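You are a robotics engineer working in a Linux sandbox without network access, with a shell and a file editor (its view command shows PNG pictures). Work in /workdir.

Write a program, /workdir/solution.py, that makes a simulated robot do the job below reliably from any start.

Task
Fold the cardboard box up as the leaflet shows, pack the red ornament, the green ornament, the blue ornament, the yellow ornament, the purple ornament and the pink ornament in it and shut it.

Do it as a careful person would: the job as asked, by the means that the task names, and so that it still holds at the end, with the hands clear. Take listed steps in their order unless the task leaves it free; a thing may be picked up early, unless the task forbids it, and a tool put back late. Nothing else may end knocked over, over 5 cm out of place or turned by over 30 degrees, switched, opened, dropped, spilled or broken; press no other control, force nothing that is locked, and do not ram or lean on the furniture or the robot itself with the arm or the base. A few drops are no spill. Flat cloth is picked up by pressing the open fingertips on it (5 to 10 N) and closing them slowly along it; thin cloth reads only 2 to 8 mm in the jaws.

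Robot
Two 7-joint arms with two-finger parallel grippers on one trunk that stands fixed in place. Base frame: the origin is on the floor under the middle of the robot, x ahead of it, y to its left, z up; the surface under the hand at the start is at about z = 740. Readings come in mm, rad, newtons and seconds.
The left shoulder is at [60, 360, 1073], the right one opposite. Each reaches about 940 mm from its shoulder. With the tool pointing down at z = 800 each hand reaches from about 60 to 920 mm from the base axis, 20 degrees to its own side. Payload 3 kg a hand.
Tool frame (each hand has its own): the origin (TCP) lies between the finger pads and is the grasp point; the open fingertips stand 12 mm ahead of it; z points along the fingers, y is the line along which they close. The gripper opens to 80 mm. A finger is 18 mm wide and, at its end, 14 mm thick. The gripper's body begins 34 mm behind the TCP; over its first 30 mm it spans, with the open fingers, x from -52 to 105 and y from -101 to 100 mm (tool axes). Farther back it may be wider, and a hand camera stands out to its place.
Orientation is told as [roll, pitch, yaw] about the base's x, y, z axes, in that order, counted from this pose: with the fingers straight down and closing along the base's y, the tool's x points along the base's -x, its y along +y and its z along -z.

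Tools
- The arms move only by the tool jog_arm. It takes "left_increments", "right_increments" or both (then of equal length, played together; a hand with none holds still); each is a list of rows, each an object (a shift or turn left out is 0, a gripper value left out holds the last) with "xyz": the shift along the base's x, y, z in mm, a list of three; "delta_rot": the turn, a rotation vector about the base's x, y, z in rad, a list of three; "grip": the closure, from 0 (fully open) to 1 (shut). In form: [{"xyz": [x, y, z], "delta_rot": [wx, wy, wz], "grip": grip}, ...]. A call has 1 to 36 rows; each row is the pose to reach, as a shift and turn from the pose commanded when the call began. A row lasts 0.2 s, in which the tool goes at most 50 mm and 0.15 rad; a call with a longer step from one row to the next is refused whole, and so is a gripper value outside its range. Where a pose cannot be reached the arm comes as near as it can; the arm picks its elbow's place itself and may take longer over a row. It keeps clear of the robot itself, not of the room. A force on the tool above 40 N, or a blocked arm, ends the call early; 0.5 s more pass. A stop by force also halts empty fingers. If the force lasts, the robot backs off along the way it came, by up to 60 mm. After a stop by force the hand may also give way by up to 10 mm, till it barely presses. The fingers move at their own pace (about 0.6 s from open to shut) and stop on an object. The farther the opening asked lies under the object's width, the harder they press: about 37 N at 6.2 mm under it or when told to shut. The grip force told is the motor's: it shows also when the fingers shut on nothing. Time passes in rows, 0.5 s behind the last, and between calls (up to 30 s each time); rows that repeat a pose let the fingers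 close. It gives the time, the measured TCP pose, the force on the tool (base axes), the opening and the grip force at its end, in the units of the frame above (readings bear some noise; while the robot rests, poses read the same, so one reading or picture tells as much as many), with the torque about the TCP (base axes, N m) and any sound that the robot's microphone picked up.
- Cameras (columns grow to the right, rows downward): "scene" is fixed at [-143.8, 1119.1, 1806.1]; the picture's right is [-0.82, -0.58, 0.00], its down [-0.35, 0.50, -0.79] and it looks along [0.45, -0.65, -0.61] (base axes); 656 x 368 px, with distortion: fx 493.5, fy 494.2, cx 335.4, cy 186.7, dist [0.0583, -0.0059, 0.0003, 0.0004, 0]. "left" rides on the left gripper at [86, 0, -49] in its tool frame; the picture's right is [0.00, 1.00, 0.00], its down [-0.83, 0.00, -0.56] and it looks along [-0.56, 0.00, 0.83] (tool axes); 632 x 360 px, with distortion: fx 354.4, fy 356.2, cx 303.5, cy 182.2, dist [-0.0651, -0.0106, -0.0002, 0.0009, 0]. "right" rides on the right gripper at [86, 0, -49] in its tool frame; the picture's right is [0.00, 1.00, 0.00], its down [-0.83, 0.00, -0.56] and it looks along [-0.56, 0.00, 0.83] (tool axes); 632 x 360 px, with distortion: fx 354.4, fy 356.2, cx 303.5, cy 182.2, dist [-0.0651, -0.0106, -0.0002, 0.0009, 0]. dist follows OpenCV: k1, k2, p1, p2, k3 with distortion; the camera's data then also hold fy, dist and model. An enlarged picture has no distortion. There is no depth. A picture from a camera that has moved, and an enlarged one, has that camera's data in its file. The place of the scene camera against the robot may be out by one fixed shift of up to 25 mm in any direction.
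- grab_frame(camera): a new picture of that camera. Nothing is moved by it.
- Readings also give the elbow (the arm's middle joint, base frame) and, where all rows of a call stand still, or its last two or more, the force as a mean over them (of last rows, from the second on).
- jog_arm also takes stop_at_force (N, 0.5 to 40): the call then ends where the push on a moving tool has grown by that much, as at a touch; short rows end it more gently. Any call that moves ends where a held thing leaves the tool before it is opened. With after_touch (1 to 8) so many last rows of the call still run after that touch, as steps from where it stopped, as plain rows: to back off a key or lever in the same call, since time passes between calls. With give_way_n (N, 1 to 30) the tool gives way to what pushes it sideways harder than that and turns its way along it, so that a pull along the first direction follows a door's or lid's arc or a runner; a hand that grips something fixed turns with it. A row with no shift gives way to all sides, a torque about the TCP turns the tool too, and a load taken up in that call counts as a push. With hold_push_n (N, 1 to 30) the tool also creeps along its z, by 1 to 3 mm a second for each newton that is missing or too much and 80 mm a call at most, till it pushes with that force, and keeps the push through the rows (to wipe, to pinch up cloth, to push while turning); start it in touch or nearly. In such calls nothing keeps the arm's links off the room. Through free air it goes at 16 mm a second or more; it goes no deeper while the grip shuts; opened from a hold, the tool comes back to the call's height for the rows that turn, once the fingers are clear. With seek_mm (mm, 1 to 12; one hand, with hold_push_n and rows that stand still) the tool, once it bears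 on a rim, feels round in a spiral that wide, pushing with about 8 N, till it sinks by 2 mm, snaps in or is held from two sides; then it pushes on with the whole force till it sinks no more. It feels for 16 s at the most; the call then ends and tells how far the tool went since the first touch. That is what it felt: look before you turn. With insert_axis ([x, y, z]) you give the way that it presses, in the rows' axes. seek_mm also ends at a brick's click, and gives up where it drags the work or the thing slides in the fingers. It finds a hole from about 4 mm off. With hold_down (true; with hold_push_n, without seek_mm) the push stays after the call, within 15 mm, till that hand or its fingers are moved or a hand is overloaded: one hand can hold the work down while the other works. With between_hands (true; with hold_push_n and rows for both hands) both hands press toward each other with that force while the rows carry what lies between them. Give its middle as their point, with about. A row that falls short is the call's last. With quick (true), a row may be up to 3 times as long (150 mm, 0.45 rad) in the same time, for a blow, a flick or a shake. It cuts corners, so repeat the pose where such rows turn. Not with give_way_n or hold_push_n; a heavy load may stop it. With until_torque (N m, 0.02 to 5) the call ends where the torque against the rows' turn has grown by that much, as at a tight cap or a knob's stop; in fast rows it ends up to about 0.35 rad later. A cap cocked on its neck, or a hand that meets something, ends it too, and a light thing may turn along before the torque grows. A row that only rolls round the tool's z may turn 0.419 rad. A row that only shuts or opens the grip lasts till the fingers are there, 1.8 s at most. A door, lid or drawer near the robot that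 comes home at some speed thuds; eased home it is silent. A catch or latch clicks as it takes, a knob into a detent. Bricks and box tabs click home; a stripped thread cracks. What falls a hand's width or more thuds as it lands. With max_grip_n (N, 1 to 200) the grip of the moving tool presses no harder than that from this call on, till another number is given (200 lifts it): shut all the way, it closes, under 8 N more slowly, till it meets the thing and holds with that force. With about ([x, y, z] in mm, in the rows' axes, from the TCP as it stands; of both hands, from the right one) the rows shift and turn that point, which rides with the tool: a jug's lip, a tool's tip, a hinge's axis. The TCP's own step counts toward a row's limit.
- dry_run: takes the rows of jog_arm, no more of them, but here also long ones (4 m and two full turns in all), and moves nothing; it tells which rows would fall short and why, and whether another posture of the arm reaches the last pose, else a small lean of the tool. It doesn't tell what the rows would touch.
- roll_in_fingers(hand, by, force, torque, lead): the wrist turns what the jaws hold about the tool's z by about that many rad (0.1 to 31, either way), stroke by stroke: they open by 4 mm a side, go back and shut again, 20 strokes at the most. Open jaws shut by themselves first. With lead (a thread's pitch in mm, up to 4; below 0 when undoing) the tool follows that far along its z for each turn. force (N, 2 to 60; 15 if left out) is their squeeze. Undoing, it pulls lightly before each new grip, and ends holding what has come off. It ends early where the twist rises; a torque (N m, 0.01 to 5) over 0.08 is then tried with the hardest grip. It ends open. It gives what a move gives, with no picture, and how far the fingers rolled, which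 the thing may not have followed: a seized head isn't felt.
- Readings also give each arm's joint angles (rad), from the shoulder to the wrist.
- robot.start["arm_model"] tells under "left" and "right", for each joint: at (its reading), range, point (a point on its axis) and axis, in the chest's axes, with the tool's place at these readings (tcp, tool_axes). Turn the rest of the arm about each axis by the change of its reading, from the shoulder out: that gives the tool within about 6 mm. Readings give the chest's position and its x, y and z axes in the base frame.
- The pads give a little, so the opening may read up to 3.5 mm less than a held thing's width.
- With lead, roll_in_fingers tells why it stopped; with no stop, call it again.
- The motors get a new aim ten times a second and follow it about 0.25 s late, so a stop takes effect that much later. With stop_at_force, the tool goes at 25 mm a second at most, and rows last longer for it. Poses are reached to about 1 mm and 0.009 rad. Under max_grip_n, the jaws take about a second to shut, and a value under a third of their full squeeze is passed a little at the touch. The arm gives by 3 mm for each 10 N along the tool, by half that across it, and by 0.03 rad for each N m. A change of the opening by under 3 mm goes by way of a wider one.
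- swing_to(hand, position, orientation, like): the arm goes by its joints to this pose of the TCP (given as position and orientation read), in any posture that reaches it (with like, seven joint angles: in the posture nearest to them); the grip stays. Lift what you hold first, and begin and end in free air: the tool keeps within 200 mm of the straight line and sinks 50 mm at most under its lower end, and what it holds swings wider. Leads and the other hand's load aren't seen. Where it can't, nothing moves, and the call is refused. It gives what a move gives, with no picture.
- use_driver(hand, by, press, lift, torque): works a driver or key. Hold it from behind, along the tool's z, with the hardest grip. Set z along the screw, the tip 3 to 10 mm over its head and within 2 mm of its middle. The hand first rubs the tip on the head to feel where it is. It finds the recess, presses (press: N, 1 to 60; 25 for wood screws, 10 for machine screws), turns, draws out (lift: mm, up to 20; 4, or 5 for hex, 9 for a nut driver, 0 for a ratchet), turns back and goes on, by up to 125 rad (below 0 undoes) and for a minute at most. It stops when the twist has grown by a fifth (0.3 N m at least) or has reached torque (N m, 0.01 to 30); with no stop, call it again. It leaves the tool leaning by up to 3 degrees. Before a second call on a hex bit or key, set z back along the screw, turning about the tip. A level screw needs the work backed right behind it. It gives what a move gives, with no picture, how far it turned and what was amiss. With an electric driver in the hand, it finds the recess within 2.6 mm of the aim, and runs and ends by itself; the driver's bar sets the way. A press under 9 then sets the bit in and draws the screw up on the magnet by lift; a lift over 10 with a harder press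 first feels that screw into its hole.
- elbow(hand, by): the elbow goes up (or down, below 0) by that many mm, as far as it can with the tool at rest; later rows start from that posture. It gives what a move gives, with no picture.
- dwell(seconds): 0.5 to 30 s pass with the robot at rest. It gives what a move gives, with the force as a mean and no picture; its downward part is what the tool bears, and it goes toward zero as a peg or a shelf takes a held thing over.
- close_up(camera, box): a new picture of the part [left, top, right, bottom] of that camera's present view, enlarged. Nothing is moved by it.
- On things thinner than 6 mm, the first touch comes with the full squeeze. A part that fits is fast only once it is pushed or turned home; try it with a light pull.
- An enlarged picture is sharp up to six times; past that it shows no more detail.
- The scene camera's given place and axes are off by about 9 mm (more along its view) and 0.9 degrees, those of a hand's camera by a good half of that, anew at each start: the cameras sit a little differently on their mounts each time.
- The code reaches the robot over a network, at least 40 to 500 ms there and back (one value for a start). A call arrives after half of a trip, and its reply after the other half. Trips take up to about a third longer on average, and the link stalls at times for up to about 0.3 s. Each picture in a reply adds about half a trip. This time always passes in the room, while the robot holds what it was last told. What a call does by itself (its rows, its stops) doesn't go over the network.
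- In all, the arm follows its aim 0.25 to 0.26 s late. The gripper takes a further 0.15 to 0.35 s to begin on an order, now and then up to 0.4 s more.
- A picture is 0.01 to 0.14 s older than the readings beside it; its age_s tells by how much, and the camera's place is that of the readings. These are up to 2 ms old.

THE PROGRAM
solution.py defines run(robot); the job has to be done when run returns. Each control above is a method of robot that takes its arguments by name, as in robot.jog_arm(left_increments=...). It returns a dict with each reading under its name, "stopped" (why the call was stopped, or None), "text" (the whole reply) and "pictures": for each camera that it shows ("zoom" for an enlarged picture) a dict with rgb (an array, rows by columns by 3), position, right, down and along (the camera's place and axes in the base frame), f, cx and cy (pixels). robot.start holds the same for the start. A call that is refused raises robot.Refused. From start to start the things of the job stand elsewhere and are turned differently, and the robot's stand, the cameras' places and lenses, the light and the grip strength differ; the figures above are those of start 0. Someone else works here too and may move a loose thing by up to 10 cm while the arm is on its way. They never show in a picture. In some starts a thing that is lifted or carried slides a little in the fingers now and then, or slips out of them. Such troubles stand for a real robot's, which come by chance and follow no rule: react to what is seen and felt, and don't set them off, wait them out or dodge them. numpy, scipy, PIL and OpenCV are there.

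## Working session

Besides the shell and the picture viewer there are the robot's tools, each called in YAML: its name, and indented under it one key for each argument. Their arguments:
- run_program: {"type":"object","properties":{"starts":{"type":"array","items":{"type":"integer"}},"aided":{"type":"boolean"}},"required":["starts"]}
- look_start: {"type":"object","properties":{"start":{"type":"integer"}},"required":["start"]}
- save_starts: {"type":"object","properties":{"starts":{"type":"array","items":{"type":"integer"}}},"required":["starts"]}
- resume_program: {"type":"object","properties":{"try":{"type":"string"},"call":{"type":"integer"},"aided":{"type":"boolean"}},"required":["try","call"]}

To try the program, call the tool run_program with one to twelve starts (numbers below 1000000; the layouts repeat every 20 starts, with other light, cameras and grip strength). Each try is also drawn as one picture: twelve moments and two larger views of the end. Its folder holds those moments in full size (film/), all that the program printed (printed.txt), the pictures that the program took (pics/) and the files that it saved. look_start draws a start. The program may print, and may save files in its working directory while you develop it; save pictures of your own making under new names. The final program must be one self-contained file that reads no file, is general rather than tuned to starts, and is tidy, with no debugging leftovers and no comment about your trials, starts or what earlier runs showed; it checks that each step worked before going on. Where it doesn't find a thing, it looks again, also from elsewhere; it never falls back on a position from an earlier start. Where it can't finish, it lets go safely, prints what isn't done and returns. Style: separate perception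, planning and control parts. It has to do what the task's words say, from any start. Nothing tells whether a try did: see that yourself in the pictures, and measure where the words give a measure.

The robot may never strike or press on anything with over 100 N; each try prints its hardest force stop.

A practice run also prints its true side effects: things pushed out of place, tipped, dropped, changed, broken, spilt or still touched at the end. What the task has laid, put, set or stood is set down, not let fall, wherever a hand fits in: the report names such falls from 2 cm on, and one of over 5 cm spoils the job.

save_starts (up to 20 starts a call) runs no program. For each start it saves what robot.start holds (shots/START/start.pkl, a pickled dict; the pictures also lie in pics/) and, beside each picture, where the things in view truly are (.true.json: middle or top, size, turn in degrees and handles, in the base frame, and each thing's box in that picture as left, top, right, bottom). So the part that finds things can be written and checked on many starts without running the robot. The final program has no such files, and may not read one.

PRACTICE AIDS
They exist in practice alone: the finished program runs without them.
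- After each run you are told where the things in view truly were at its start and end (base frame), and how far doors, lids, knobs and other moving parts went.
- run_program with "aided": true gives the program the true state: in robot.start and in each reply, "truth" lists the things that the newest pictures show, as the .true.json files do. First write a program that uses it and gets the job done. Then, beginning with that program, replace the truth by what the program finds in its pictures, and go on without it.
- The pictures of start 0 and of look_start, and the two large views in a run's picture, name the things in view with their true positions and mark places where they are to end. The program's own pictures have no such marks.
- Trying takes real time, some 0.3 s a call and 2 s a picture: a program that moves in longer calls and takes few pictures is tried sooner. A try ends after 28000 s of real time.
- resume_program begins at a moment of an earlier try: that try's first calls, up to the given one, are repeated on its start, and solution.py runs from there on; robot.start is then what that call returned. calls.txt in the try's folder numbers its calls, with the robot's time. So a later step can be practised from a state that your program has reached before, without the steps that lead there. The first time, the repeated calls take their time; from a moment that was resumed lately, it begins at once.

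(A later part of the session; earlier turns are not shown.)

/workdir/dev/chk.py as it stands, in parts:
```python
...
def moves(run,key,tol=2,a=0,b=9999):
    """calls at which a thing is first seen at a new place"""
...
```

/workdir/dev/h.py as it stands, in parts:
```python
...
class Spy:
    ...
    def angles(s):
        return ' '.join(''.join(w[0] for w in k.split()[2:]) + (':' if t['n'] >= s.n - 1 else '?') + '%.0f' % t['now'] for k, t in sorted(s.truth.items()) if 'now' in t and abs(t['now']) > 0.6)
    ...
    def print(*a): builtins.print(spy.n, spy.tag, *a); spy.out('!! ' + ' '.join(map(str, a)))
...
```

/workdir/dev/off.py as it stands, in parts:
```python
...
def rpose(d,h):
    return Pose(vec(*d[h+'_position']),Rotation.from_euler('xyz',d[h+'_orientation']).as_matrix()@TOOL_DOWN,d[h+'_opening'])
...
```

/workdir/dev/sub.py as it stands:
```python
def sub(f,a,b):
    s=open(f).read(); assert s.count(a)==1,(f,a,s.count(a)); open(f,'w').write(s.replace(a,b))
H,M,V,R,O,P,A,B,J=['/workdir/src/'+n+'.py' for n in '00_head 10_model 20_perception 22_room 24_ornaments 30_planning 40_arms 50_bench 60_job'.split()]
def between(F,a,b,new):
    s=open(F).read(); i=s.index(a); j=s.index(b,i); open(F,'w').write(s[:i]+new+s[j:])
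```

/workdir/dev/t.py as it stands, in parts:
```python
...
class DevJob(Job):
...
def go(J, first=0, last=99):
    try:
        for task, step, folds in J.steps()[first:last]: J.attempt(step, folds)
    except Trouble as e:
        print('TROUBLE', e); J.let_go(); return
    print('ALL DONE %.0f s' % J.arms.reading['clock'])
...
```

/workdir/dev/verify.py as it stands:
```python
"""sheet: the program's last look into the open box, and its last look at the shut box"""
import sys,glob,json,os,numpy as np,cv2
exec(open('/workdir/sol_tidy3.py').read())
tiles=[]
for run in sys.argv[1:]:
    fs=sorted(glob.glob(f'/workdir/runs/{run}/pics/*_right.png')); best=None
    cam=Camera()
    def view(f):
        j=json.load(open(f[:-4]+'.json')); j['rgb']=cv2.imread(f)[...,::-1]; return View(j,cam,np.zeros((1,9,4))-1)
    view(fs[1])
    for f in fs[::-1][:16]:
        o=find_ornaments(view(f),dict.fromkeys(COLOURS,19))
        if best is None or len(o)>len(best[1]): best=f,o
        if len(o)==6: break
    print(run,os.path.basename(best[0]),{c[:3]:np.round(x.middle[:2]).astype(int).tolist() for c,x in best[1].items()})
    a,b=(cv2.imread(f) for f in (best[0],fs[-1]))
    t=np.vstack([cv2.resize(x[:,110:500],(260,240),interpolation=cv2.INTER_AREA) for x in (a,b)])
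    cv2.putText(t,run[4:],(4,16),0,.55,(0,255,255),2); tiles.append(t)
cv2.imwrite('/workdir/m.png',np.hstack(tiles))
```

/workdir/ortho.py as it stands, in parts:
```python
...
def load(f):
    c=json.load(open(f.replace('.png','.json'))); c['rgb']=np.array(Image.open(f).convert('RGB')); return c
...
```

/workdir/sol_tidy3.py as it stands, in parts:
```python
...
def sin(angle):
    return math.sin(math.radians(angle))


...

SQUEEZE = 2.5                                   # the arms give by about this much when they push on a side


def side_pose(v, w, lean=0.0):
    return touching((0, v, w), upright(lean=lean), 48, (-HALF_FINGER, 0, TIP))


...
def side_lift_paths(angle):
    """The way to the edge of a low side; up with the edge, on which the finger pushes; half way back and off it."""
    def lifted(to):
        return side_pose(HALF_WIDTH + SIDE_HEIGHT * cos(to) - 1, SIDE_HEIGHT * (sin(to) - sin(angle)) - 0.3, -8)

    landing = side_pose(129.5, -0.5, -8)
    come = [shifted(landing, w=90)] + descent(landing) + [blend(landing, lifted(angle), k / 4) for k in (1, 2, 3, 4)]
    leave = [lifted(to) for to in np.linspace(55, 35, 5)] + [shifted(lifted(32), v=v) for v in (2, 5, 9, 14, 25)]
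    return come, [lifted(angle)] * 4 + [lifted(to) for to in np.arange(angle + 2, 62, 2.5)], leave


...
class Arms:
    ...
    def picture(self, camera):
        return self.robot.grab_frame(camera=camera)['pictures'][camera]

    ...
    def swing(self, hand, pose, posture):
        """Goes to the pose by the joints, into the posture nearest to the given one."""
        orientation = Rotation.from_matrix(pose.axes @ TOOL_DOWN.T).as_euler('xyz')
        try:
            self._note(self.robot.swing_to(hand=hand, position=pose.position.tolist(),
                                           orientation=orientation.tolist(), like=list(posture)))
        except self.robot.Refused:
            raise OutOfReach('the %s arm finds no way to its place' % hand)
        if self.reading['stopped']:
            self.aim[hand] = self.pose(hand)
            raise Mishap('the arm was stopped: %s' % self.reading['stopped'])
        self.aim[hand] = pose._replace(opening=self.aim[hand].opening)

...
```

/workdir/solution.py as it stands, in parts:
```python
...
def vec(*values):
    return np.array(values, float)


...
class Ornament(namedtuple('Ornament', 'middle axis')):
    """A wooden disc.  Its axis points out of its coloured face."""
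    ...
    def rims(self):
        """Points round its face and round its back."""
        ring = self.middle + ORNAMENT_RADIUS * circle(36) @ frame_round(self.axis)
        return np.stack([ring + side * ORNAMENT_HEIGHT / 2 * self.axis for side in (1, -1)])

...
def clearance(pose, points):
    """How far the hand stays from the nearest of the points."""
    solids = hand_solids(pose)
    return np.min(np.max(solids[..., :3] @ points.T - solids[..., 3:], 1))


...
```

resume_program:
  try: "100_start13"
  call: 24
  aided: true

```text
start 13: the program ran to its end; ended at 140 s after 45 calls; force stops 4, the hardest at 40 N; side effects: none; picture: runs/101_start13/film.png
truly, at the start (base frame, mm): cardboard box middle [412.0, 83.0, 741.0], turned -91.0 degrees; red ornament middle [338.0, -133.0, 754.0], turned -88.0 degrees; cardboard box inside top [414.0, 83.0, 743.0], turned -91.0 degrees; green ornament middle [341.0, -209.0, 754.0], turned -71.0 degrees; blue ornament middle [414.0, -130.0, 754.0], turned -54.0 degrees; yellow ornament middle [417.0, -206.0, 754.0], turned -37.0 degrees; purple ornament middle [490.0, -127.0, 754.0], turned -20.0 degrees; pink ornament middle [493.0, -203.0, 754.0], turned -3.0 degrees; blue t-shirt middle [377.0, -410.0, 766.0]; grey tray middle [368.0, -410.0, 760.0], turned 90.0 degrees; cardboard box lid middle [585.0, 79.0, 741.0], turned to 0.0 degrees (shut 90.0, open 0.0); folded red t-shirt middle [613.0, -372.0, 770.0], turned -89.0 degrees; cardboard box left lid wing middle [590.0, 175.0, 741.0], turned to 0.0 degrees (shut 90.0, open 0.0); cardboard box back wall middle [501.0, 81.0, 741.0], turned to -0.0 degrees (shut 90.0, open 0.0); cardboard box lid flap middle [664.0, 77.0, 741.0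], turned to 0.0 degrees (shut 90.0, open 0.0); box leaflet middle [783.0, -17.0, 873.0], turned -88.0 degrees
truly, at the end (base frame, mm): cardboard box middle [416.0, 62.0, 742.0], turned -90.0 degrees; cardboard box inside top [418.0, 62.0, 743.0], turned -90.0 degrees; cardboard box left side middle [417.0, 168.0, 742.0], turned to 0.0 degrees (shut 90.0, open 0.0); cardboard box front wall middle [328.0, 62.0, 742.0], turned to 0.0 degrees (shut 90.0, open 0.0); cardboard box left front ear middle [327.0, 168.0, 742.0], turned to 0.1 degrees (shut 90.0, open 0.0); cardboard box wall top middle [305.0, 62.0, 742.0], turned to -0.0 degrees (shut 90.0, open 0.0); cardboard box back wall middle [505.0, 61.0, 742.0], turned to -0.0 degrees (shut 90.0, open 0.0); cardboard box left back ear middle [505.0, 167.0, 742.0], turned to 0.1 degrees (shut 90.0, open 0.0); cardboard box inner wall middle [282.0, 62.0, 742.0], turned to -0.0 degrees (shut 90.0, open 0.0); green t-shirt middle [401.0, 337.0, 766.0]; cream tray middle [410.0, 337.0, 760.0], turned -90.0 degrees; cardboard box right front ear middle [326.0, -44.0, 742.0], turned to 0.0 degrees (shut 90.0, open 0.0); cardboard box right back ear middle [504.0, -44.0, 742.0], turned to 0.1 degrees (shut 90.0, open 0.0); cardboard box lid middle [589.0, 61.0, 741.0], turned to 0.0 degrees (shut 90.0, open 0.0); cardboard box left lid wing middle [591.0, 158.0, 742.0], turned to 0.0 degrees (shut 90.0, open 0.0); cardboard box right lid wing middle [591.0, -35.0, 742.0], turned to 0.0 degrees (shut 90.0, open 0.0)
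truly, parts that move: cardboard box lid turns from 90 (shut) to 0 (open) degrees: 0 at the start, 0 to 0 on the way, 0 at the end; cardboard box left lid wing turns from 90 (shut) to 0 (open) degrees: 0 at the start, 0 to 0 on the way, 0 at the end; cardboard box back wall turns from 90 (shut) to 0 (open) degrees: -0 at the start, -0 to 0.1 on the way, -0 at the end; cardboard box lid flap turns from 90 (shut) to 0 (open) degrees: 0 at the start, 0 to 0 on the way, 0 at the end; cardboard box wall top turns from 90 (shut) to 0 (open) degrees: -0 at the start, -0 to -0 on the way, -0 at the end; cardboard box inner wall turns from 90 (shut) to 0 (open) degrees: 0 at the start, 0 to 0 on the way, -0 at the end; cardboard box left front ear turns from 90 (shut) to 0 (open) degrees: 0 at the start, 0 to 0.1 on the way, 0.1 at the end; cardboard box right side turns from 90 (shut) to 0 (open) degrees: 0 at the start, 0 to 0 on the way, 0 at the end
16  -0.5 ['STOP 16', '0.4 F2,0', 'STOP 13', 'STOP 14', 'STOP 11', '0.4 F-0,0', '0.1 F0,-0']
30  0.4 ['0.4 F-0,-0', '1.1 F-0,0', '0.2 F1,0', '0.5 F0,0', '0.4 F-0,0', '0.5 F-1,1', '0.3 F0,1']
44  1.0 ['1.5 F-1,-0', '1.1 F0,-0', '1.4 F0,-1', '1.2 F-1,0', '1.3 F-0,-1', '1.1 F-0,0', '1.6 F-0,1']
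```

```bash
cd /workdir; cat > /tmp/e.py <<'E'
exec(open('/workdir/dev/sub.py').read())
sub(P,"SIDE_HEIGHT * (sin(to) - sin(angle)) - 0.3, -8)","SIDE_HEIGHT * (sin(to) - sin(angle)) + SKIM, -8)")
sub(P,"landing = side_pose(129.5, -0.5, -8)","landing = side_pose(129.5, SKIM, -8)")
sub(P,"""when they push on a side
""","""when they push on a side
SKIM = 0.4                                      # fingertips at this height pass over the table but meet the card
""")
E
python3 /tmp/e.py; cat > dev/d5.py <<'E'
def main(robot):
    J = DevJob(robot); go(J, 0, 4); print(robot.angles())
E
./mk2 dev/t.py dev/d5.py
```

```text
(no output)
```

run_program:
  starts: [13,42,85,100]
  aided: true

```text
start 13: the program ran to its end; ended at 79 s after 48 calls; force stops 0; side effects: none; picture: runs/102_start13/film.png
truly, at the start (base frame, mm): cardboard box middle [412.0, 83.0, 741.0], turned -91.0 degrees; red ornament middle [338.0, -133.0, 754.0], turned -88.0 degrees; cardboard box inside top [414.0, 83.0, 743.0], turned -91.0 degrees; green ornament middle [341.0, -209.0, 754.0], turned -71.0 degrees; blue ornament middle [414.0, -130.0, 754.0], turned -54.0 degrees; yellow ornament middle [417.0, -206.0, 754.0], turned -37.0 degrees; purple ornament middle [490.0, -127.0, 754.0], turned -20.0 degrees; pink ornament middle [493.0, -203.0, 754.0], turned -3.0 degrees; blue t-shirt middle [377.0, -410.0, 766.0]; grey tray middle [368.0, -410.0, 760.0], turned 90.0 degrees; cardboard box lid middle [585.0, 79.0, 741.0], turned to 0.0 degrees (shut 90.0, open 0.0); folded red t-shirt middle [613.0, -372.0, 770.0], turned -89.0 degrees; cardboard box left lid wing middle [590.0, 175.0, 741.0], turned to 0.0 degrees (shut 90.0, open 0.0); cardboard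 box back wall middle [501.0, 81.0, 741.0], turned to -0.0 degrees (shut 90.0, open 0.0); cardboard box lid flap middle [664.0, 77.0, 741.0], turned to 0.0 degrees (shut 90.0, open 0.0); box leaflet middle [783.0, -17.0, 873.0], turned -88.0 degrees
truly, at the end (base frame, mm): cardboard box middle [407.0, 63.0, 741.0], turned -90.0 degrees; red ornament middle [338.0, -133.0, 754.0], turned -88.0 degrees; cardboard box inside top [409.0, 63.0, 743.0], turned -90.0 degrees; green ornament middle [341.0, -209.0, 754.0], turned -71.0 degrees; blue ornament middle [400.0, -157.0, 754.0], turned -50.0 degrees; yellow ornament middle [417.0, -206.0, 754.0], turned -37.0 degrees; purple ornament middle [490.0, -127.0, 754.0], turned -20.0 degrees; pink ornament middle [493.0, -203.0, 754.0], turned -3.0 degrees; cardboard box right side middle [408.0, -41.0, 751.0], turned to 29.1 degrees (shut 90.0, open 0.0); cardboard box left side middle [406.0, 167.0, 751.0], turned to 27.8 degrees (shut 90.0, open 0.0); cardboard box right back ear middle [496.0, -40.0, 751.0], turned to 0.2 degrees (shut 90.0, open 0.0); cardboard box left back ear middle [494.0, 167.0, 751.0], turned to 0.2 degrees (shut 90.0, open 0.0); cardboard box right front ear middle [318.0, -41.0, 751.0], turned to 0.1 degrees (shut 90.0, open 0.0); cardboard box left front ear middle [316.0, 166.0, 751.0], turned to 0.1 degrees (shut 90.0, open 0.0); drying board middle [416.0, -168.0, 743.0], turned -88.0 degrees; green t-shirt middle [401.0, 339.0, 766.0]
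truly, parts that move: cardboard box lid turns from 90 (shut) to 0 (open) degrees: 0 at the start, 0 to 0 on the way, 0 at the end; cardboard box left lid wing turns from 90 (shut) to 0 (open) degrees: 0 at the start, 0 to 0 on the way, 0 at the end; cardboard box back wall turns from 90 (shut) to 0 (open) degrees: -0 at the start, -0 to 0.2 on the way, 0 at the end; cardboard box lid flap turns from 90 (shut) to 0 (open) degrees: 0 at the start, 0 to 0 on the way, 0 at the end; cardboard box wall top turns from 90 (shut) to 0 (open) degrees: -0 at the start, -0 to -0 on the way, -0 at the end; cardboard box inner wall turns from 90 (shut) to 0 (open) degrees: 0 at the start, 0 to 0 on the way, -0 at the end; cardboard box left front ear turns from 90 (shut) to 0 (open) degrees: 0 at the start, 0 to 0.1 on the way, 0.1 at the end; cardboard box right side turns from 90 (shut) to 0 (open) degrees: 0 at the start, 0 to 61.4 on the way, 29.1 at the end
48 lift_side right ALL DONE 79 s
48 lift_side right ls:28 rs:29

start 42: the program ran to its end; ended at 91 s after 49 calls; force stops 0; side effects: none; picture: runs/102_start42/film.png
truly, at the start (base frame, mm): cardboard box middle [386.0, 134.0, 741.0], turned -72.0 degrees; red ornament middle [334.0, -52.0, 754.0], turned -90.0 degrees; cardboard box inside top [388.0, 135.0, 743.0], turned -72.0 degrees; green ornament middle [334.0, -128.0, 754.0], turned -73.0 degrees; blue ornament middle [410.0, -52.0, 754.0], turned -56.0 degrees; yellow ornament middle [410.0, -128.0, 754.0], turned -39.0 degrees; purple ornament middle [486.0, -52.0, 754.0], turned -22.0 degrees; pink ornament middle [486.0, -128.0, 754.0], turned -5.0 degrees; cardboard box lid middle [550.0, 187.0, 741.0], turned to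 0.0 degrees (shut 90.0, open 0.0); cardboard box right lid wing middle [582.0, 96.0, 741.0], turned to 0.0 degrees (shut 90.0, open 0.0); cardboard box back wall middle [470.0, 162.0, 741.0], turned to -0.0 degrees (shut 90.0, open 0.0); folded red t-shirt middle [613.0, -272.0, 770.0], turned -89.0 degrees; blue t-shirt middle [377.0, -310.0, 766.0]; cardboard box right back ear middle [502.0, 61.0, 741.0], turned to 0.0 degrees (shut 90.0, open 0.0); box leaflet middle [776.0, 75.0, 873.0], turned -94.0 degrees; cardboard box lid flap middle [625.0, 211.0, 741.0], turned to 0.0 degrees (shut 90.0, open 0.0)
truly, at the end (base frame, mm): cardboard box middle [402.0, 147.0, 742.0], turned -90.0 degrees; red ornament middle [334.0, -52.0, 754.0], turned -90.0 degrees; cardboard box inside top [404.0, 147.0, 743.0], turned -90.0 degrees; green ornament middle [334.0, -128.0, 754.0], turned -73.0 degrees; blue ornament middle [410.0, -52.0, 754.0], turned -56.0 degrees; yellow ornament middle [410.0, -128.0, 754.0], turned -39.0 degrees; purple ornament middle [486.0, -52.0, 754.0], turned -22.0 degrees; pink ornament middle [486.0, -128.0, 754.0], turned -5.0 degrees; cardboard box left side middle [403.0, 251.0, 751.0], turned to 28.5 degrees (shut 90.0, open 0.0); cardboard box right side middle [402.0, 44.0, 751.0], turned to 28.4 degrees (shut 90.0, open 0.0); cardboard box left back ear middle [491.0, 251.0, 751.0], turned to 0.2 degrees (shut 90.0, open 0.0); cardboard box right back ear middle [490.0, 44.0, 751.0], turned to 0.2 degrees (shut 90.0, open 0.0); cardboard box left front ear middle [313.0, 251.0, 751.0], turned to 0.1 degrees (shut 90.0, open 0.0); cardboard box right front ear middle [312.0, 44.0, 751.0], turned to 0.1 degrees (shut 90.0, open 0.0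); drying board middle [410.0, -90.0, 743.0], turned -90.0 degrees; green t-shirt middle [401.0, 434.0, 766.0]
truly, parts that move: cardboard box lid turns from 90 (shut) to 0 (open) degrees: 0 at the start, 0 to 0 on the way, 0 at the end; cardboard box right lid wing turns from 90 (shut) to 0 (open) degrees: 0 at the start, 0 to 0 on the way, 0 at the end; cardboard box back wall turns from 90 (shut) to 0 (open) degrees: -0 at the start, -0 to 0.2 on the way, 0 at the end; cardboard box right back ear turns from 90 (shut) to 0 (open) degrees: 0 at the start, 0 to 0.2 on the way, 0.2 at the end; cardboard box lid flap turns from 90 (shut) to 0 (open) degrees: 0 at the start, 0 to 0 on the way, 0 at the end; cardboard box front wall turns from 90 (shut) to 0 (open) degrees: -0 at the start, -0 to -0 on the way, 0 at the end; cardboard box wall top turns from 90 (shut) to 0 (open) degrees: -0 at the start, -0 to -0 on the way, -0 at the end; cardboard box inner wall turns from 90 (shut) to 0 (open) degrees: 0 at the start, 0 to 0 on the way, -0 at the end
49 lift_side right ALL DONE 90 s
49 lift_side right ls:28 rs:28

start 85: the program ran to its end; ended at 100 s after 49 calls; force stops 0; side effects: none; picture: runs/102_start85/film.png
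truly, at the start (base frame, mm): cardboard box middle [609.0, 150.0, 741.0], turned -77.0 degrees; red ornament middle [462.0, -34.0, 754.0], turned -96.0 degrees; cardboard box inside top [611.0, 150.0, 743.0], turned -77.0 degrees; green ornament middle [454.0, -109.0, 754.0], turned -79.0 degrees; blue ornament middle [538.0, -41.0, 754.0], turned -62.0 degrees; yellow ornament middle [530.0, -117.0, 754.0], turned -45.0 degrees; purple ornament middle [613.0, -49.0, 754.0], turned -28.0 degrees; pink ornament middle [606.0, -125.0, 754.0], turned -11.0 degrees; blue t-shirt middle [577.0, -310.0, 766.0]; grey tray middle [568.0, -310.0, 760.0], turned 90.0 degrees; folded red t-shirt middle [813.0, -272.0, 770.0], turned -89.0 degrees; drying board middle [534.0, -79.0, 743.0], turned -96.0 degrees; cardboard box left side middle [585.0, 253.0, 741.0], turned to 0.0 degrees (shut 90.0, open 0.0); folded red t-shirt middle [807.0, -268.0, 750.0], turned -91.0 degrees; cardboard box left back ear middle [671.0, 273.0, 741.0], turned to 0.0 degrees (shut 90.0, open 0.0); cardboard box left front ear middle [497.0, 232.0, 741.0], turned to 0.0 degrees (shut 90.0, open 0.0)
truly, at the end (base frame, mm): cardboard box middle [588.0, 154.0, 742.0], turned -90.0 degrees; red ornament middle [462.0, -34.0, 754.0], turned -96.0 degrees; cardboard box inside top [590.0, 154.0, 743.0], turned -90.0 degrees; green ornament middle [454.0, -109.0, 754.0], turned -79.0 degrees; blue ornament middle [538.0, -41.0, 754.0], turned -62.0 degrees; yellow ornament middle [530.0, -117.0, 754.0], turned -45.0 degrees; purple ornament middle [613.0, -49.0, 754.0], turned -28.0 degrees; pink ornament middle [606.0, -125.0, 754.0], turned -11.0 degrees; cardboard box left side middle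 [588.0, 257.0, 751.0], turned to 29.3 degrees (shut 90.0, open 0.0); cardboard box right side middle [589.0, 50.0, 751.0], turned to 29.3 degrees (shut 90.0, open 0.0); cardboard box left back ear middle [676.0, 257.0, 751.0], turned to 0.2 degrees (shut 90.0, open 0.0); cardboard box right back ear middle [677.0, 51.0, 751.0], turned to 0.2 degrees (shut 90.0, open 0.0); cardboard box left front ear middle [498.0, 257.0, 751.0], turned to 0.1 degrees (shut 90.0, open 0.0); cardboard box right front ear middle [499.0, 50.0, 751.0], turned to 0.1 degrees (shut 90.0, open 0.0); green t-shirt middle [601.0, 434.0, 766.0]; drying board middle [534.0, -79.0, 743.0], turned -96.0 degrees
truly, parts that move: cardboard box left side turns from 90 (shut) to 0 (open) degrees: 0 at the start, 0 to 60.4 on the way, 29.3 at the end; cardboard box left back ear turns from 90 (shut) to 0 (open) degrees: 0 at the start, 0 to 0.2 on the way, 0.2 at the end; cardboard box left front ear turns from 90 (shut) to 0 (open) degrees: 0 at the start, 0 to 0.1 on the way, 0.1 at the end; cardboard box right front ear turns from 90 (shut) to 0 (open) degrees: 0 at the start, 0 to 0.1 on the way, 0.1 at the end; cardboard box right side turns from 90 (shut) to 0 (open) degrees: 0 at the start, 0 to 60.2 on the way, 29.3 at the end; cardboard box right back ear turns from 90 (shut) to 0 (open) degrees: 0 at the start, 0 to 0.2 on the way, 0.2 at the end; cardboard box back wall turns from 90 (shut) to 0 (open) degrees: -0 at the start, -0 to 0.2 on the way, 0 at the end; cardboard box left lid wing turns from 90 (shut) to 0 (open) degrees: 0 at the start, 0 to 0 on the way, 0 at the end
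49 lift_side right ALL DONE 98 s
49 lift_side right ls:29 rs:29

start 100: the program ran to its end; ended at 74 s after 48 calls; force stops 0; side effects: none; picture: runs/102_start100/film.png
truly, at the start (base frame, mm): cardboard box middle [513.0, 139.0, 741.0], turned -89.0 degrees; red ornament middle [434.0, -52.0, 754.0], turned -90.0 degrees; cardboard box inside top [515.0, 139.0, 743.0], turned -89.0 degrees; green ornament middle [434.0, -128.0, 754.0], turned -73.0 degrees; blue ornament middle [510.0, -52.0, 754.0], turned -56.0 degrees; yellow ornament middle [510.0, -128.0, 754.0], turned -39.0 degrees; purple ornament middle [586.0, -52.0, 754.0], turned -22.0 degrees; pink ornament middle [586.0, -128.0, 754.0], turned -5.0 degrees; blue t-shirt middle [477.0, -310.0, 766.0]; grey tray middle [468.0, -310.0, 760.0], turned 90.0 degrees; folded red t-shirt middle [713.0, -272.0, 770.0], turned -89.0 degrees; drying board middle [510.0, -90.0, 743.0], turned -90.0 degrees; folded red t-shirt middle [707.0, -268.0, 750.0], turned -91.0 degrees; cardboard box left side middle [512.0, 245.0, 741.0], turned to 0.0 degrees (shut 90.0, open 0.0); cardboard box front wall middle [424.0, 138.0, 741.0], turned to -0.0 degrees (shut 90.0, open 0.0); cardboard box left front ear middle [422.0, 244.0, 741.0], turned to 0.0 degrees (shut 90.0, open 0.0)
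truly, at the end (base frame, mm): cardboard box middle [497.0, 148.0, 741.0], turned -90.0 degrees; red ornament middle [434.0, -52.0, 754.0], turned -90.0 degrees; cardboard box inside top [499.0, 148.0, 743.0], turned -90.0 degrees; green ornament middle [434.0, -128.0, 754.0], turned -73.0 degrees; blue ornament middle [510.0, -52.0, 754.0], turned -56.0 degrees; yellow ornament middle [510.0, -128.0, 754.0], turned -39.0 degrees; purple ornament middle [586.0, -52.0, 754.0], turned -22.0 degrees; pink ornament middle [586.0, -128.0, 754.0], turned -5.0 degrees; cardboard box left side middle [497.0, 251.0, 751.0], turned to 28.7 degrees (shut 90.0, open 0.0); cardboard box right side middle [498.0, 44.0, 751.0], turned to 28.8 degrees (shut 90.0, open 0.0); cardboard box left back ear middle [585.0, 252.0, 751.0], turned to 0.1 degrees (shut 90.0, open 0.0); cardboard box right back ear middle [586.0, 45.0, 751.0], turned to 0.1 degrees (shut 90.0, open 0.0); cardboard box left front ear middle [407.0, 251.0, 751.0], turned to 0.1 degrees (shut 90.0, open 0.0); cardboard box right front ear middle [408.0, 44.0, 751.0], turned to 0.1 degrees (shut 90.0, open 0.0); drying board middle [510.0, -90.0, 743.0], turned -90.0 degrees; green t-shirt middle [501.0, 434.0, 766.0]
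truly, parts that move: cardboard box left side turns from 90 (shut) to 0 (open) degrees: 0 at the start, 0 to 60.8 on the way, 28.7 at the end; cardboard box front wall turns from 90 (shut) to 0 (open) degrees: -0 at the start, -0 to -0 on the way, 0 at the end; cardboard box left front ear turns from 90 (shut) to 0 (open) degrees: 0 at the start, 0 to 0.1 on the way, 0.1 at the end; cardboard box right side turns from 90 (shut) to 0 (open) degrees: 0 at the start, 0 to 60.5 on the way, 28.8 at the end; cardboard box right back ear turns from 90 (shut) to 0 (open) degrees: 0 at the start, 0 to 0.1 on the way, 0.1 at the end; cardboard box right front ear turns from 90 (shut) to 0 (open) degrees: 0 at the start, 0 to 0.1 on the way, 0.1 at the end; cardboard box left back ear turns from 90 (shut) to 0 (open) degrees: 0 at the start, 0 to 0.1 on the way, 0.1 at the end; cardboard box back wall turns from 90 (shut) to 0 (open) degrees: -0 at the start, -0 to 0.2 on the way, 0 at the end
48 lift_side right ALL DONE 74 s
48 lift_side right ls:29 rs:29
```

```bash
cd /workdir; cat > /tmp/a.py <<'E'
exec(open('/workdir/dev/chk.py').read())
moves('102_start13','blue ornament')
L=load('102_start13'); o=Ornament(vec(414,-130,754),W)
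print('least clearance',min((round(clearance(rpose(d,'right'),np.concatenate(o.rims()))),n) for n,tag,name,kw,d in L if name=='jog_arm'))
E
timeout 100 python3 /tmp/a.py; ./mk2; python3 dev/unused.py; awk 'length>120' solution.py | wc -l; cp solution.py sol_final1.py; tail -2 solution.py
```

```text
blue ornament None->0  [ 414. -130.  754.] tilt 0
blue ornament 39->40 lift_side right [ 400. -157.  754.] tilt 0
least clearance (18, 42)
unused def run
0
            return
    print('The box is folded, packed and shut.')
```

run_program:
  starts: [15,16,17,18,19]

```text
start 15: the program ran to its end; ended at 220 s after 116 calls; force stops 0; side effects: ornament box lid is still touched; picture: runs/103_start15/film.png
truly, at the start (base frame, mm): cardboard box middle [427.0, 79.0, 741.0], turned -92.0 degrees; red ornament middle [303.0, -144.0, 754.0], turned -88.0 degrees; cardboard box inside top [429.0, 79.0, 743.0], turned -92.0 degrees; green ornament middle [306.0, -220.0, 754.0], turned -71.0 degrees; blue ornament middle [379.0, -142.0, 754.0], turned -54.0 degrees; yellow ornament middle [382.0, -218.0, 754.0], turned -37.0 degrees; purple ornament middle [455.0, -140.0, 754.0], turned -20.0 degrees; pink ornament middle [458.0, -216.0, 754.0], turned -3.0 degrees; folded red t-shirt middle [613.0, -372.0, 770.0], turned -89.0 degrees; folded red t-shirt middle [607.0, -368.0, 750.0], turned -91.0 degrees; blue t-shirt middle [377.0, -410.0, 766.0]; grey tray middle [368.0, -410.0, 760.0], turned 90.0 degrees; cardboard box front wall middle [339.0, 82.0, 741.0], turned to -0.0 degrees (shut 90.0, open 0.0); cardboard box right side middle [423.0, -27.0, 741.0], turned to 0.0 degrees (shut 90.0, open 0.0); cardboard box wall top middle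 [316.0, 83.0, 741.0], turned to -0.0 degrees (shut 90.0, open 0.0); cardboard box back wall middle [516.0, 75.0, 741.0], turned to -0.0 degrees (shut 90.0, open 0.0)
truly, at the end (base frame, mm): cardboard box middle [421.0, 52.0, 742.0], turned -89.0 degrees; red ornament middle [303.0, -144.0, 754.0], turned -88.0 degrees; green ornament middle [306.0, -220.0, 754.0], turned -71.0 degrees; blue ornament middle [379.0, -142.0, 754.0], turned -54.0 degrees; yellow ornament middle [382.0, -218.0, 754.0], turned -37.0 degrees; purple ornament middle [455.0, -140.0, 754.0], turned -20.0 degrees; pink ornament middle [458.0, -216.0, 754.0], turned -3.0 degrees; cardboard box lid flap middle [672.0, 55.0, 741.0], turned to 0.2 degrees (shut 90.0, open 0.0); cardboard box lid middle [593.0, 54.0, 741.0], turned to -0.0 degrees (shut 90.0, open 0.0); cardboard box left front ear middle [355.0, 112.0, 760.0], turned to 92.2 degrees (shut 90.0, open 0.0); cardboard box left side middle [419.0, 137.0, 761.0], turned to 92.3 degrees (shut 90.0, open 0.0); cardboard box right lid wing middle [597.0, -42.0, 741.0], turned to 0.2 degrees (shut 90.0, open 0.0); cardboard box left lid wing middle [594.0, 150.0, 741.0], turned to 0.2 degrees (shut 90.0, open 0.0); cardboard box back wall middle [509.0, 53.0, 741.0], turned to -0.0 degrees (shut 90.0, open 0.0); cardboard box front wall middle [332.0, 51.0, 742.0], turned to 0.0 degrees (shut 90.0, open 0.0); cardboard box left back ear middle [503.0, 151.0, 761.0], turned to -34.4 degrees (shut 90.0, open 0.0)
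truly, parts that move: cardboard box front wall turns from 90 (shut) to 0 (open) degrees: -0 at the start, -0 to -0 on the way, 0 at the end; cardboard box right side turns from 90 (shut) to 0 (open) degrees: 0 at the start, 0 to 159.7 on the way, 92.8 at the end; cardboard box wall top turns from 90 (shut) to 0 (open) degrees: -0 at the start, -0 to -0 on the way, 0 at the end; cardboard box back wall turns from 90 (shut) to 0 (open) degrees: -0 at the start, -0 to 0.2 on the way, -0 at the end; cardboard box inner wall turns from 90 (shut) to 0 (open) degrees: 0 at the start, 0 to 0 on the way, 0 at the end; cardboard box left front ear turns from 90 (shut) to 0 (open) degrees: 0 at the start, -70.3 to 158.3 on the way, 92.2 at the end; cardboard box left side turns from 90 (shut) to 0 (open) degrees: 0 at the start, 0 to 160.2 on the way, 92.3 at the end; cardboard box right front ear turns from 90 (shut) to 0 (open) degrees: 0 at the start, -68.6 to 0.1 on the way, -32.8 at the end
Try 1: a place is out of reach.
Try 2: a place is out of reach.
Try 3: a place is out of reach.
Try 4: a place is out of reach.
Try 5: a place is out of reach.
Try 6: a place is out of reach.
Could not fold the left front ear in: it went wrong 6 times.
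Not done: fold the left front ear in, fold the right front ear in, lift the front wall, roll the front wall over, fold the left back ear in, fold the right back ear in, raise the back wall, fold the right wing, fold the left wing, fold the flap, pack the red ornament, pack the green ornament, pack the blue ornament, pack the yellow ornament, pack the purple ornament, pack the pink ornament, check the packing, put the wings in, tuck the flap in, shut the lid.

start 16: the program ran to its end; ended at 724 s after 381 calls; force stops 0; side effects: none; picture: runs/103_start16/film.png
truly, at the start (base frame, mm): cardboard box middle [507.0, 90.0, 741.0], turned -112.0 degrees; red ornament middle [513.0, -178.0, 754.0], turned 86.0 degrees; cardboard box inside top [508.0, 89.0, 743.0], turned -112.0 degrees; green ornament middle [519.0, -102.0, 754.0], turned 103.0 degrees; blue ornament middle [437.0, -172.0, 754.0], turned 120.0 degrees; yellow ornament middle [443.0, -96.0, 754.0], turned 137.0 degrees; purple ornament middle [361.0, -166.0, 754.0], turned 154.0 degrees; pink ornament middle [367.0, -90.0, 754.0], turned 171.0 degrees; blue t-shirt middle [477.0, -360.0, 766.0]; grey tray middle [468.0, -360.0, 760.0], turned 90.0 degrees; cardboard box left side middle [546.0, 189.0, 741.0], turned to 0.0 degrees (shut 90.0, open 0.0); cardboard box front wall middle [424.0, 123.0, 741.0], turned to -0.0 degrees (shut 90.0, open 0.0); cardboard box back wall middle [589.0, 57.0, 741.0], turned to -0.0 degrees (shut 90.0, open 0.0); cardboard box wall top middle [403.0, 131.0, 741.0], turned to -0.0 degrees (shut 90.0, open 0.0); cardboard box left front ear middle [462.0, 221.0, 741.0], turned to 0.0 degrees (shut 90.0, open 0.0); cardboard box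 left back ear middle [628.0, 156.0, 741.0], turned to 0.0 degrees (shut 90.0, open 0.0)
truly, at the end (base frame, mm): cardboard box inside top [509.0, 105.0, 743.0], turned -89.0 degrees; cardboard box left lid wing middle [510.0, 187.0, 765.0], turned to 87.4 degrees (shut 90.0, open 0.0); cardboard box right lid wing middle [512.0, 22.0, 765.0], turned to 87.3 degrees (shut 90.0, open 0.0); cardboard box left side middle [507.0, 191.0, 761.0], turned to 91.2 degrees (shut 90.0, open 0.0); cardboard box right side middle [509.0, 18.0, 761.0], turned to 90.6 degrees (shut 90.0, open 0.0); cardboard box lid middle [513.0, 105.0, 779.0], turned to 91.9 degrees (shut 90.0, open 0.0); cardboard box wall top middle [442.0, 104.0, 781.0], turned to 82.7 degrees (shut 90.0, open 0.0); cardboard box back wall middle [577.0, 105.0, 761.0], turned to 89.0 degrees (shut 90.0, open 0.0); cardboard box lid flap middle [449.0, 104.0, 763.0], turned to 88.0 degrees (shut 90.0, open 0.0); cardboard box inner wall middle [446.0, 104.0, 762.0], turned to 96.2 degrees (shut 90.0, open 0.0); green t-shirt middle [501.0, 384.0, 766.0]; cardboard box front wall middle [438.0, 104.0, 761.0], turned to 89.3 degrees (shut 90.0, open 0.0); drying board middle [440.0, -134.0, 743.0], turned 86.0 degrees; cream tray middle [510.0, 385.0, 760.0], turned -90.0 degrees; box leaflet middle [884.0, 15.0, 873.0], turned -90.0 degrees; blue t-shirt middle [477.0, -360.0, 766.0]
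truly, parts that move: cardboard box left side turns from 90 (shut) to 0 (open) degrees: 0 at the start, 0 to 159.4 on the way, 91.2 at the end; cardboard box front wall turns from 90 (shut) to 0 (open) degrees: -0 at the start, -0 to 91.1 on the way, 89.3 at the end; cardboard box back wall turns from 90 (shut) to 0 (open) degrees: -0 at the start, -0 to 90.9 on the way, 89 at the end; cardboard box wall top turns from 90 (shut) to 0 (open) degrees: -0 at the start, -0.2 to 98.8 on the way, 82.7 at the end; cardboard box left front ear turns from 90 (shut) to 0 (open) degrees: 0 at the start, -66.8 to 155.2 on the way, 89.5 at the end; cardboard box left back ear turns from 90 (shut) to 0 (open) degrees: 0 at the start, -67.3 to 166.3 on the way, 96.8 at the end; cardboard box right lid wing turns from 90 (shut) to 0 (open) degrees: 0 at the start, -0.2 to 100 on the way, 87.3 at the end; cardboard box right back ear turns from 90 (shut) to 0 (open) degrees: 0 at the start, -65.5 to 164.4 on the way, 95.9 at the end
The box is folded, packed and shut.

start 17: the program ran to its end; ended at 784 s after 382 calls; force stops 0; side effects: none; picture: runs/103_start17/film.png
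truly, at the start (base frame, mm): cardboard box middle [378.0, 141.0, 741.0], turned -86.0 degrees; red ornament middle [324.0, -42.0, 754.0], turned -84.0 degrees; cardboard box inside top [380.0, 141.0, 743.0], turned -86.0 degrees; green ornament middle [331.0, -118.0, 754.0], turned -67.0 degrees; blue ornament middle [399.0, -35.0, 754.0], turned -50.0 degrees; yellow ornament middle [407.0, -110.0, 754.0], turned -33.0 degrees; purple ornament middle [475.0, -27.0, 754.0], turned -16.0 degrees; pink ornament middle [482.0, -103.0, 754.0], turned 1.0 degrees; folded red t-shirt middle [613.0, -272.0, 770.0], turned -89.0 degrees; cardboard box left back ear middle [459.0, 253.0, 741.0], turned to 0.0 degrees (shut 90.0, open 0.0); cardboard box left lid wing middle [546.0, 249.0, 741.0], turned to 0.0 degrees (shut 90.0, open 0.0); blue t-shirt middle [377.0, -310.0, 766.0]; folded red t-shirt middle [607.0, -268.0, 750.0], turned -91.0 degrees; cardboard box left side middle [371.0, 247.0, 741.0], turned to 0.0 degrees (shut 90.0, open 0.0); cardboard box back wall middle [467.0, 147.0, 741.0], turned to -0.0 degrees (shut 90.0, open 0.0); cardboard box lid middle [550.0, 153.0, 741.0], turned to 0.0 degrees (shut 90.0, open 0.0)
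truly, at the end (base frame, mm): cardboard box inside top [459.0, 163.0, 743.0], turned -89.0 degrees; cardboard box right lid wing middle [462.0, 81.0, 765.0], turned to 87.5 degrees (shut 90.0, open 0.0); cardboard box left lid wing middle [458.0, 246.0, 765.0], turned to 87.5 degrees (shut 90.0, open 0.0); cardboard box right side middle [460.0, 77.0, 761.0], turned to 91.3 degrees (shut 90.0, open 0.0); cardboard box left side middle [456.0, 249.0, 761.0], turned to 91.3 degrees (shut 90.0, open 0.0); cardboard box lid middle [462.0, 163.0, 779.0], turned to 90.4 degrees (shut 90.0, open 0.0); cardboard box wall top middle [391.0, 162.0, 781.0], turned to 82.6 degrees (shut 90.0, open 0.0); cardboard box back wall middle [526.0, 165.0, 761.0], turned to 90.7 degrees (shut 90.0, open 0.0); cardboard box lid flap middle [398.0, 162.0, 763.0], turned to 90.0 degrees (shut 90.0, open 0.0); cardboard box inner wall middle [395.0, 162.0, 762.0], turned to 96.2 degrees (shut 90.0, open 0.0); cardboard box front wall middle [388.0, 162.0, 761.0], turned to 89.3 degrees (shut 90.0, open 0.0); green t-shirt middle [401.0, 436.0, 766.0]; drying board middle [403.0, -72.0, 743.0], turned -84.0 degrees; cream tray middle [410.0, 436.0, 760.0], turned -90.0 degrees; box leaflet middle [790.0, 96.0, 873.0], turned -90.0 degrees; folded red t-shirt middle [607.0, -268.0, 750.0], turned -91.0 degrees
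truly, parts that move: cardboard box left back ear turns from 90 (shut) to 0 (open) degrees: 0 at the start, -72.3 to 163.8 on the way, 95.6 at the end; cardboard box left lid wing turns from 90 (shut) to 0 (open) degrees: 0 at the start, 0 to 102.4 on the way, 87.5 at the end; cardboard box left side turns from 90 (shut) to 0 (open) degrees: 0 at the start, 0 to 160.7 on the way, 91.3 at the end; cardboard box back wall turns from 90 (shut) to 0 (open) degrees: -0 at the start, -0 to 90.9 on the way, 90.7 at the end; cardboard box lid turns from 90 (shut) to 0 (open) degrees: 0 at the start, 0 to 90.4 on the way, 90.4 at the end; cardboard box front wall turns from 90 (shut) to 0 (open) degrees: -0 at the start, -0 to 91.4 on the way, 89.3 at the end; cardboard box wall top turns from 90 (shut) to 0 (open) degrees: -0 at the start, -0.8 to 98.4 on the way, 82.6 at the end; cardboard box right back ear turns from 90 (shut) to 0 (open) degrees: 0 at the start, -68.7 to 163.9 on the way, 95.7 at the end
The box is folded, packed and shut.

start 18: the program ran to its end; ended at 741 s after 377 calls; force stops 0; side effects: none; picture: runs/103_start18/film.png
truly, at the start (base frame, mm): cardboard box middle [465.0, 164.0, 741.0], turned -101.0 degrees; red ornament middle [454.0, -39.0, 754.0], turned -86.0 degrees; cardboard box inside top [467.0, 164.0, 743.0], turned -101.0 degrees; green ornament middle [460.0, -115.0, 754.0], turned -69.0 degrees; blue ornament middle [530.0, -33.0, 754.0], turned -52.0 degrees; yellow ornament middle [536.0, -109.0, 754.0], turned -35.0 degrees; purple ornament middle [606.0, -28.0, 754.0], turned -18.0 degrees; pink ornament middle [611.0, -104.0, 754.0], turned -1.0 degrees; blue t-shirt middle [477.0,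 -310.0, 766.0]; folded red t-shirt middle [713.0, -272.0, 770.0], turned -89.0 degrees; grey tray middle [468.0, -310.0, 760.0], turned 90.0 degrees; folded red t-shirt middle [707.0, -268.0, 750.0], turned -91.0 degrees; cardboard box left side middle [486.0, 269.0, 741.0], turned to 0.0 degrees (shut 90.0, open 0.0); cardboard box back wall middle [552.0, 147.0, 741.0], turned to -0.0 degrees (shut 90.0, open 0.0); cardboard box left back ear middle [572.0, 251.0, 741.0], turned to 0.0 degrees (shut 90.0, open 0.0); cardboard box front wall middle [378.0, 182.0, 741.0], turned to -0.0 degrees (shut 90.0, open 0.0)
truly, at the end (base frame, mm): cardboard box middle [498.0, 163.0, 741.0], turned -88.0 degrees; cardboard box inside top [500.0, 163.0, 743.0], turned -88.0 degrees; cardboard box right lid wing middle [504.0, 81.0, 765.0], turned to 87.3 degrees (shut 90.0, open 0.0); cardboard box left lid wing middle [499.0, 246.0, 765.0], turned to 87.4 degrees (shut 90.0, open 0.0); cardboard box right side middle [501.0, 77.0, 761.0], turned to 90.8 degrees (shut 90.0, open 0.0); cardboard box left side middle [496.0, 249.0, 761.0], turned to 91.0 degrees (shut 90.0, open 0.0); cardboard box lid middle [503.0, 163.0, 779.0], turned to 91.3 degrees (shut 90.0, open 0.0); cardboard box wall top middle [432.0, 161.0, 781.0], turned to 81.0 degrees (shut 90.0, open 0.0); cardboard box back wall middle [567.0, 165.0, 761.0], turned to 89.8 degrees (shut 90.0, open 0.0); green t-shirt middle [501.0, 436.0, 766.0]; drying board middle [533.0, -71.0, 743.0], turned -86.0 degrees; cardboard box lid flap middle [439.0, 161.0, 763.0], turned to 88.8 degrees (shut 90.0, open 0.0); cardboard box inner wall middle [436.0, 161.0, 762.0], turned to 97.8 degrees (shut 90.0, open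 0.0); cardboard box front wall middle [429.0, 161.0, 761.0], turned to 89.3 degrees (shut 90.0, open 0.0); cream tray middle [510.0, 437.0, 760.0], turned -90.0 degrees; box leaflet middle [893.0, 83.0, 873.0], turned -90.0 degrees
truly, parts that move: cardboard box left side turns from 90 (shut) to 0 (open) degrees: 0 at the start, 0 to 159.7 on the way, 91 at the end; cardboard box back wall turns from 90 (shut) to 0 (open) degrees: -0 at the start, -0 to 90.9 on the way, 89.8 at the end; cardboard box left back ear turns from 90 (shut) to 0 (open) degrees: 0 at the start, -68.6 to 164.9 on the way, 96.2 at the end; cardboard box front wall turns from 90 (shut) to 0 (open) degrees: -0 at the start, -0 to 90.9 on the way, 89.3 at the end; cardboard box inner wall turns from 90 (shut) to 0 (open) degrees: -0 at the start, -0.6 to 110.8 on the way, 97.8 at the end; cardboard box wall top turns from 90 (shut) to 0 (open) degrees: -0 at the start, -0.9 to 99 on the way, 81 at the end; cardboard box right front ear turns from 90 (shut) to 0 (open) degrees: 0 at the start, -62.7 to 157.4 on the way, 89.5 at the end; cardboard box left front ear turns from 90 (shut) to 0 (open) degrees: 0 at the start, -68.2 to 155.3 on the way, 89.5 at the end
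The box is folded, packed and shut.

start 19: the program ran to its end; ended at 759 s after 376 calls; force stops 0; side effects: none; picture: runs/103_start19/film.png
truly, at the start (base frame, mm): cardboard box middle [428.0, 137.0, 741.0], turned -84.0 degrees; red ornament middle [444.0, -32.0, 754.0], turned -93.0 degrees; cardboard box inside top [430.0, 137.0, 743.0], turned -84.0 degrees; green ornament middle [440.0, -108.0, 754.0], turned -76.0 degrees; blue ornament middle [520.0, -36.0, 754.0], turned -59.0 degrees; yellow ornament middle [516.0, -112.0, 754.0], turned -42.0 degrees; purple ornament middle [596.0, -40.0, 754.0], turned -25.0 degrees; pink ornament middle [592.0, -116.0, 754.0], turned -8.0 degrees; folded red t-shirt middle [713.0, -272.0, 770.0], turned -89.0 degrees; folded red t-shirt middle [708.0, -268.0, 750.0], turned -91.0 degrees; blue t-shirt middle [477.0, -310.0, 766.0]; grey tray middle [468.0, -310.0, 760.0], turned 90.0 degrees; cardboard box left lid wing middle [591.0, 252.0, 741.0], turned to 0.0 degrees (shut 90.0, open 0.0); cardboard box lid middle [599.0, 155.0, 741.0], turned to -0.0 degrees (shut 90.0, open 0.0); cardboard box left back ear middle [504.0, 251.0, 741.0], turned to 0.0 degrees (shut 90.0, open 0.0); cardboard box lid flap middle [678.0, 164.0, 741.0], turned to 0.0 degrees (shut 90.0, open 0.0)
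truly, at the end (base frame, mm): cardboard box inside top [501.0, 155.0, 743.0], turned -88.0 degrees; cardboard box left lid wing middle [500.0, 238.0, 765.0], turned to 87.5 degrees (shut 90.0, open 0.0); cardboard box right lid wing middle [505.0, 73.0, 765.0], turned to 87.4 degrees (shut 90.0, open 0.0); cardboard box left side middle [497.0, 241.0, 761.0], turned to 91.3 degrees (shut 90.0, open 0.0); cardboard box right side middle [502.0, 69.0, 761.0], turned to 91.1 degrees (shut 90.0, open 0.0); cardboard box lid middle [505.0, 156.0, 780.0], turned to 91.8 degrees (shut 90.0, open 0.0); cardboard box wall top middle [433.0, 153.0, 781.0], turned to 80.6 degrees (shut 90.0, open 0.0); cardboard box back wall middle [569.0, 158.0, 761.0], turned to 89.0 degrees (shut 90.0, open 0.0); drying board middle [518.0, -74.0, 743.0], turned -93.0 degrees; cardboard box lid flap middle [441.0, 154.0, 764.0], turned to 88.1 degrees (shut 90.0, open 0.0); cardboard box inner wall middle [437.0, 153.0, 762.0], turned to 98.2 degrees (shut 90.0, open 0.0); green t-shirt middle [501.0, 435.0, 766.0]; cardboard box front wall middle [430.0, 153.0, 761.0], turned to 89.3 degrees (shut 90.0, open 0.0); cream tray middle [510.0, 435.0, 760.0], turned -90.0 degrees; box leaflet middle [884.0, 65.0, 873.0], turned -90.0 degrees; grey tray middle [468.0, -310.0, 760.0], turned 90.0 degrees
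truly, parts that move: cardboard box left lid wing turns from 90 (shut) to 0 (open) degrees: 0 at the start, 0 to 107.1 on the way, 87.5 at the end; cardboard box lid turns from 90 (shut) to 0 (open) degrees: -0 at the start, -0 to 91.8 on the way, 91.8 at the end; cardboard box left back ear turns from 90 (shut) to 0 (open) degrees: 0 at the start, -66.9 to 165.8 on the way, 96.7 at the end; cardboard box lid flap turns from 90 (shut) to 0 (open) degrees: 0 at the start, -0.3 to 104.2 on the way, 88.1 at the end; cardboard box inner wall turns from 90 (shut) to 0 (open) degrees: -0 at the start, -0.7 to 112 on the way, 98.2 at the end; cardboard box wall top turns from 90 (shut) to 0 (open) degrees: -0 at the start, -0 to 99 on the way, 80.6 at the end; cardboard box front wall turns from 90 (shut) to 0 (open) degrees: -0 at the start, -0 to 90.8 on the way, 89.3 at the end; cardboard box left side turns from 90 (shut) to 0 (open) degrees: 0 at the start, 0 to 159.2 on the way, 91.3 at the end
The box is folded, packed and shut.
```

```bash
cd /workdir; sed -n '/^8[0-9] /,$p' runs/103_start15/calls.txt | tr '\n' ';' | sed 's/jog_arm/j/g; s/grab_frame/g/g; s/swing_to/S/g; s/ s / /g'; echo; timeout 300 python3 dev/verify.py 103_start1{6,7,8,9}
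```

```text
80 154.7 j;81 155.8 S;82 157.1 S;83 157.4 g;84 157.9 g;85 165.6 S;86 169.1 j;87 169.4 g;88 169.9 g;89 171.8 j;90 174.0 j;91 175.9 j;92 178.5 j;93 186.5 j;94 189.8 j;95 191.6 j;96 194.9 j;97 196.5 j;98 197.5 j;99 199.2 j;100 200.2 j;101 201.3 j;102 202.9 j;103 204.0 j;104 205.1 j;105 206.9 j;106 207.9 j;107 209.0 j;108 210.4 j;109 211.5 j;110 212.5 j;111 214.0 j;112 215.0 j;113 216.1 j;114 217.7 j;115 218.7 j;116 219.8 j;
103_start16 393_right.png {'red': [509, 99], 'gre': [544, 128], 'blu': [544, 68], 'yel': [514, 164], 'pur': [476, 136], 'pin': [494, 53]}
103_start17 396_right.png {'red': [460, 149], 'gre': [496, 178], 'blu': [495, 119], 'yel': [465, 213], 'pur': [429, 182], 'pin': [446, 105]}
103_start18 389_right.png {'red': [502, 150], 'gre': [536, 177], 'blu': [537, 124], 'yel': [506, 214], 'pur': [470, 187], 'pin': [490, 106]}
103_start19 384_right.png {'red': [500, 143], 'gre': [535, 170], 'blu': [536, 114], 'yel': [506, 207], 'pur': [471, 178], 'pin': [487, 97]}
```

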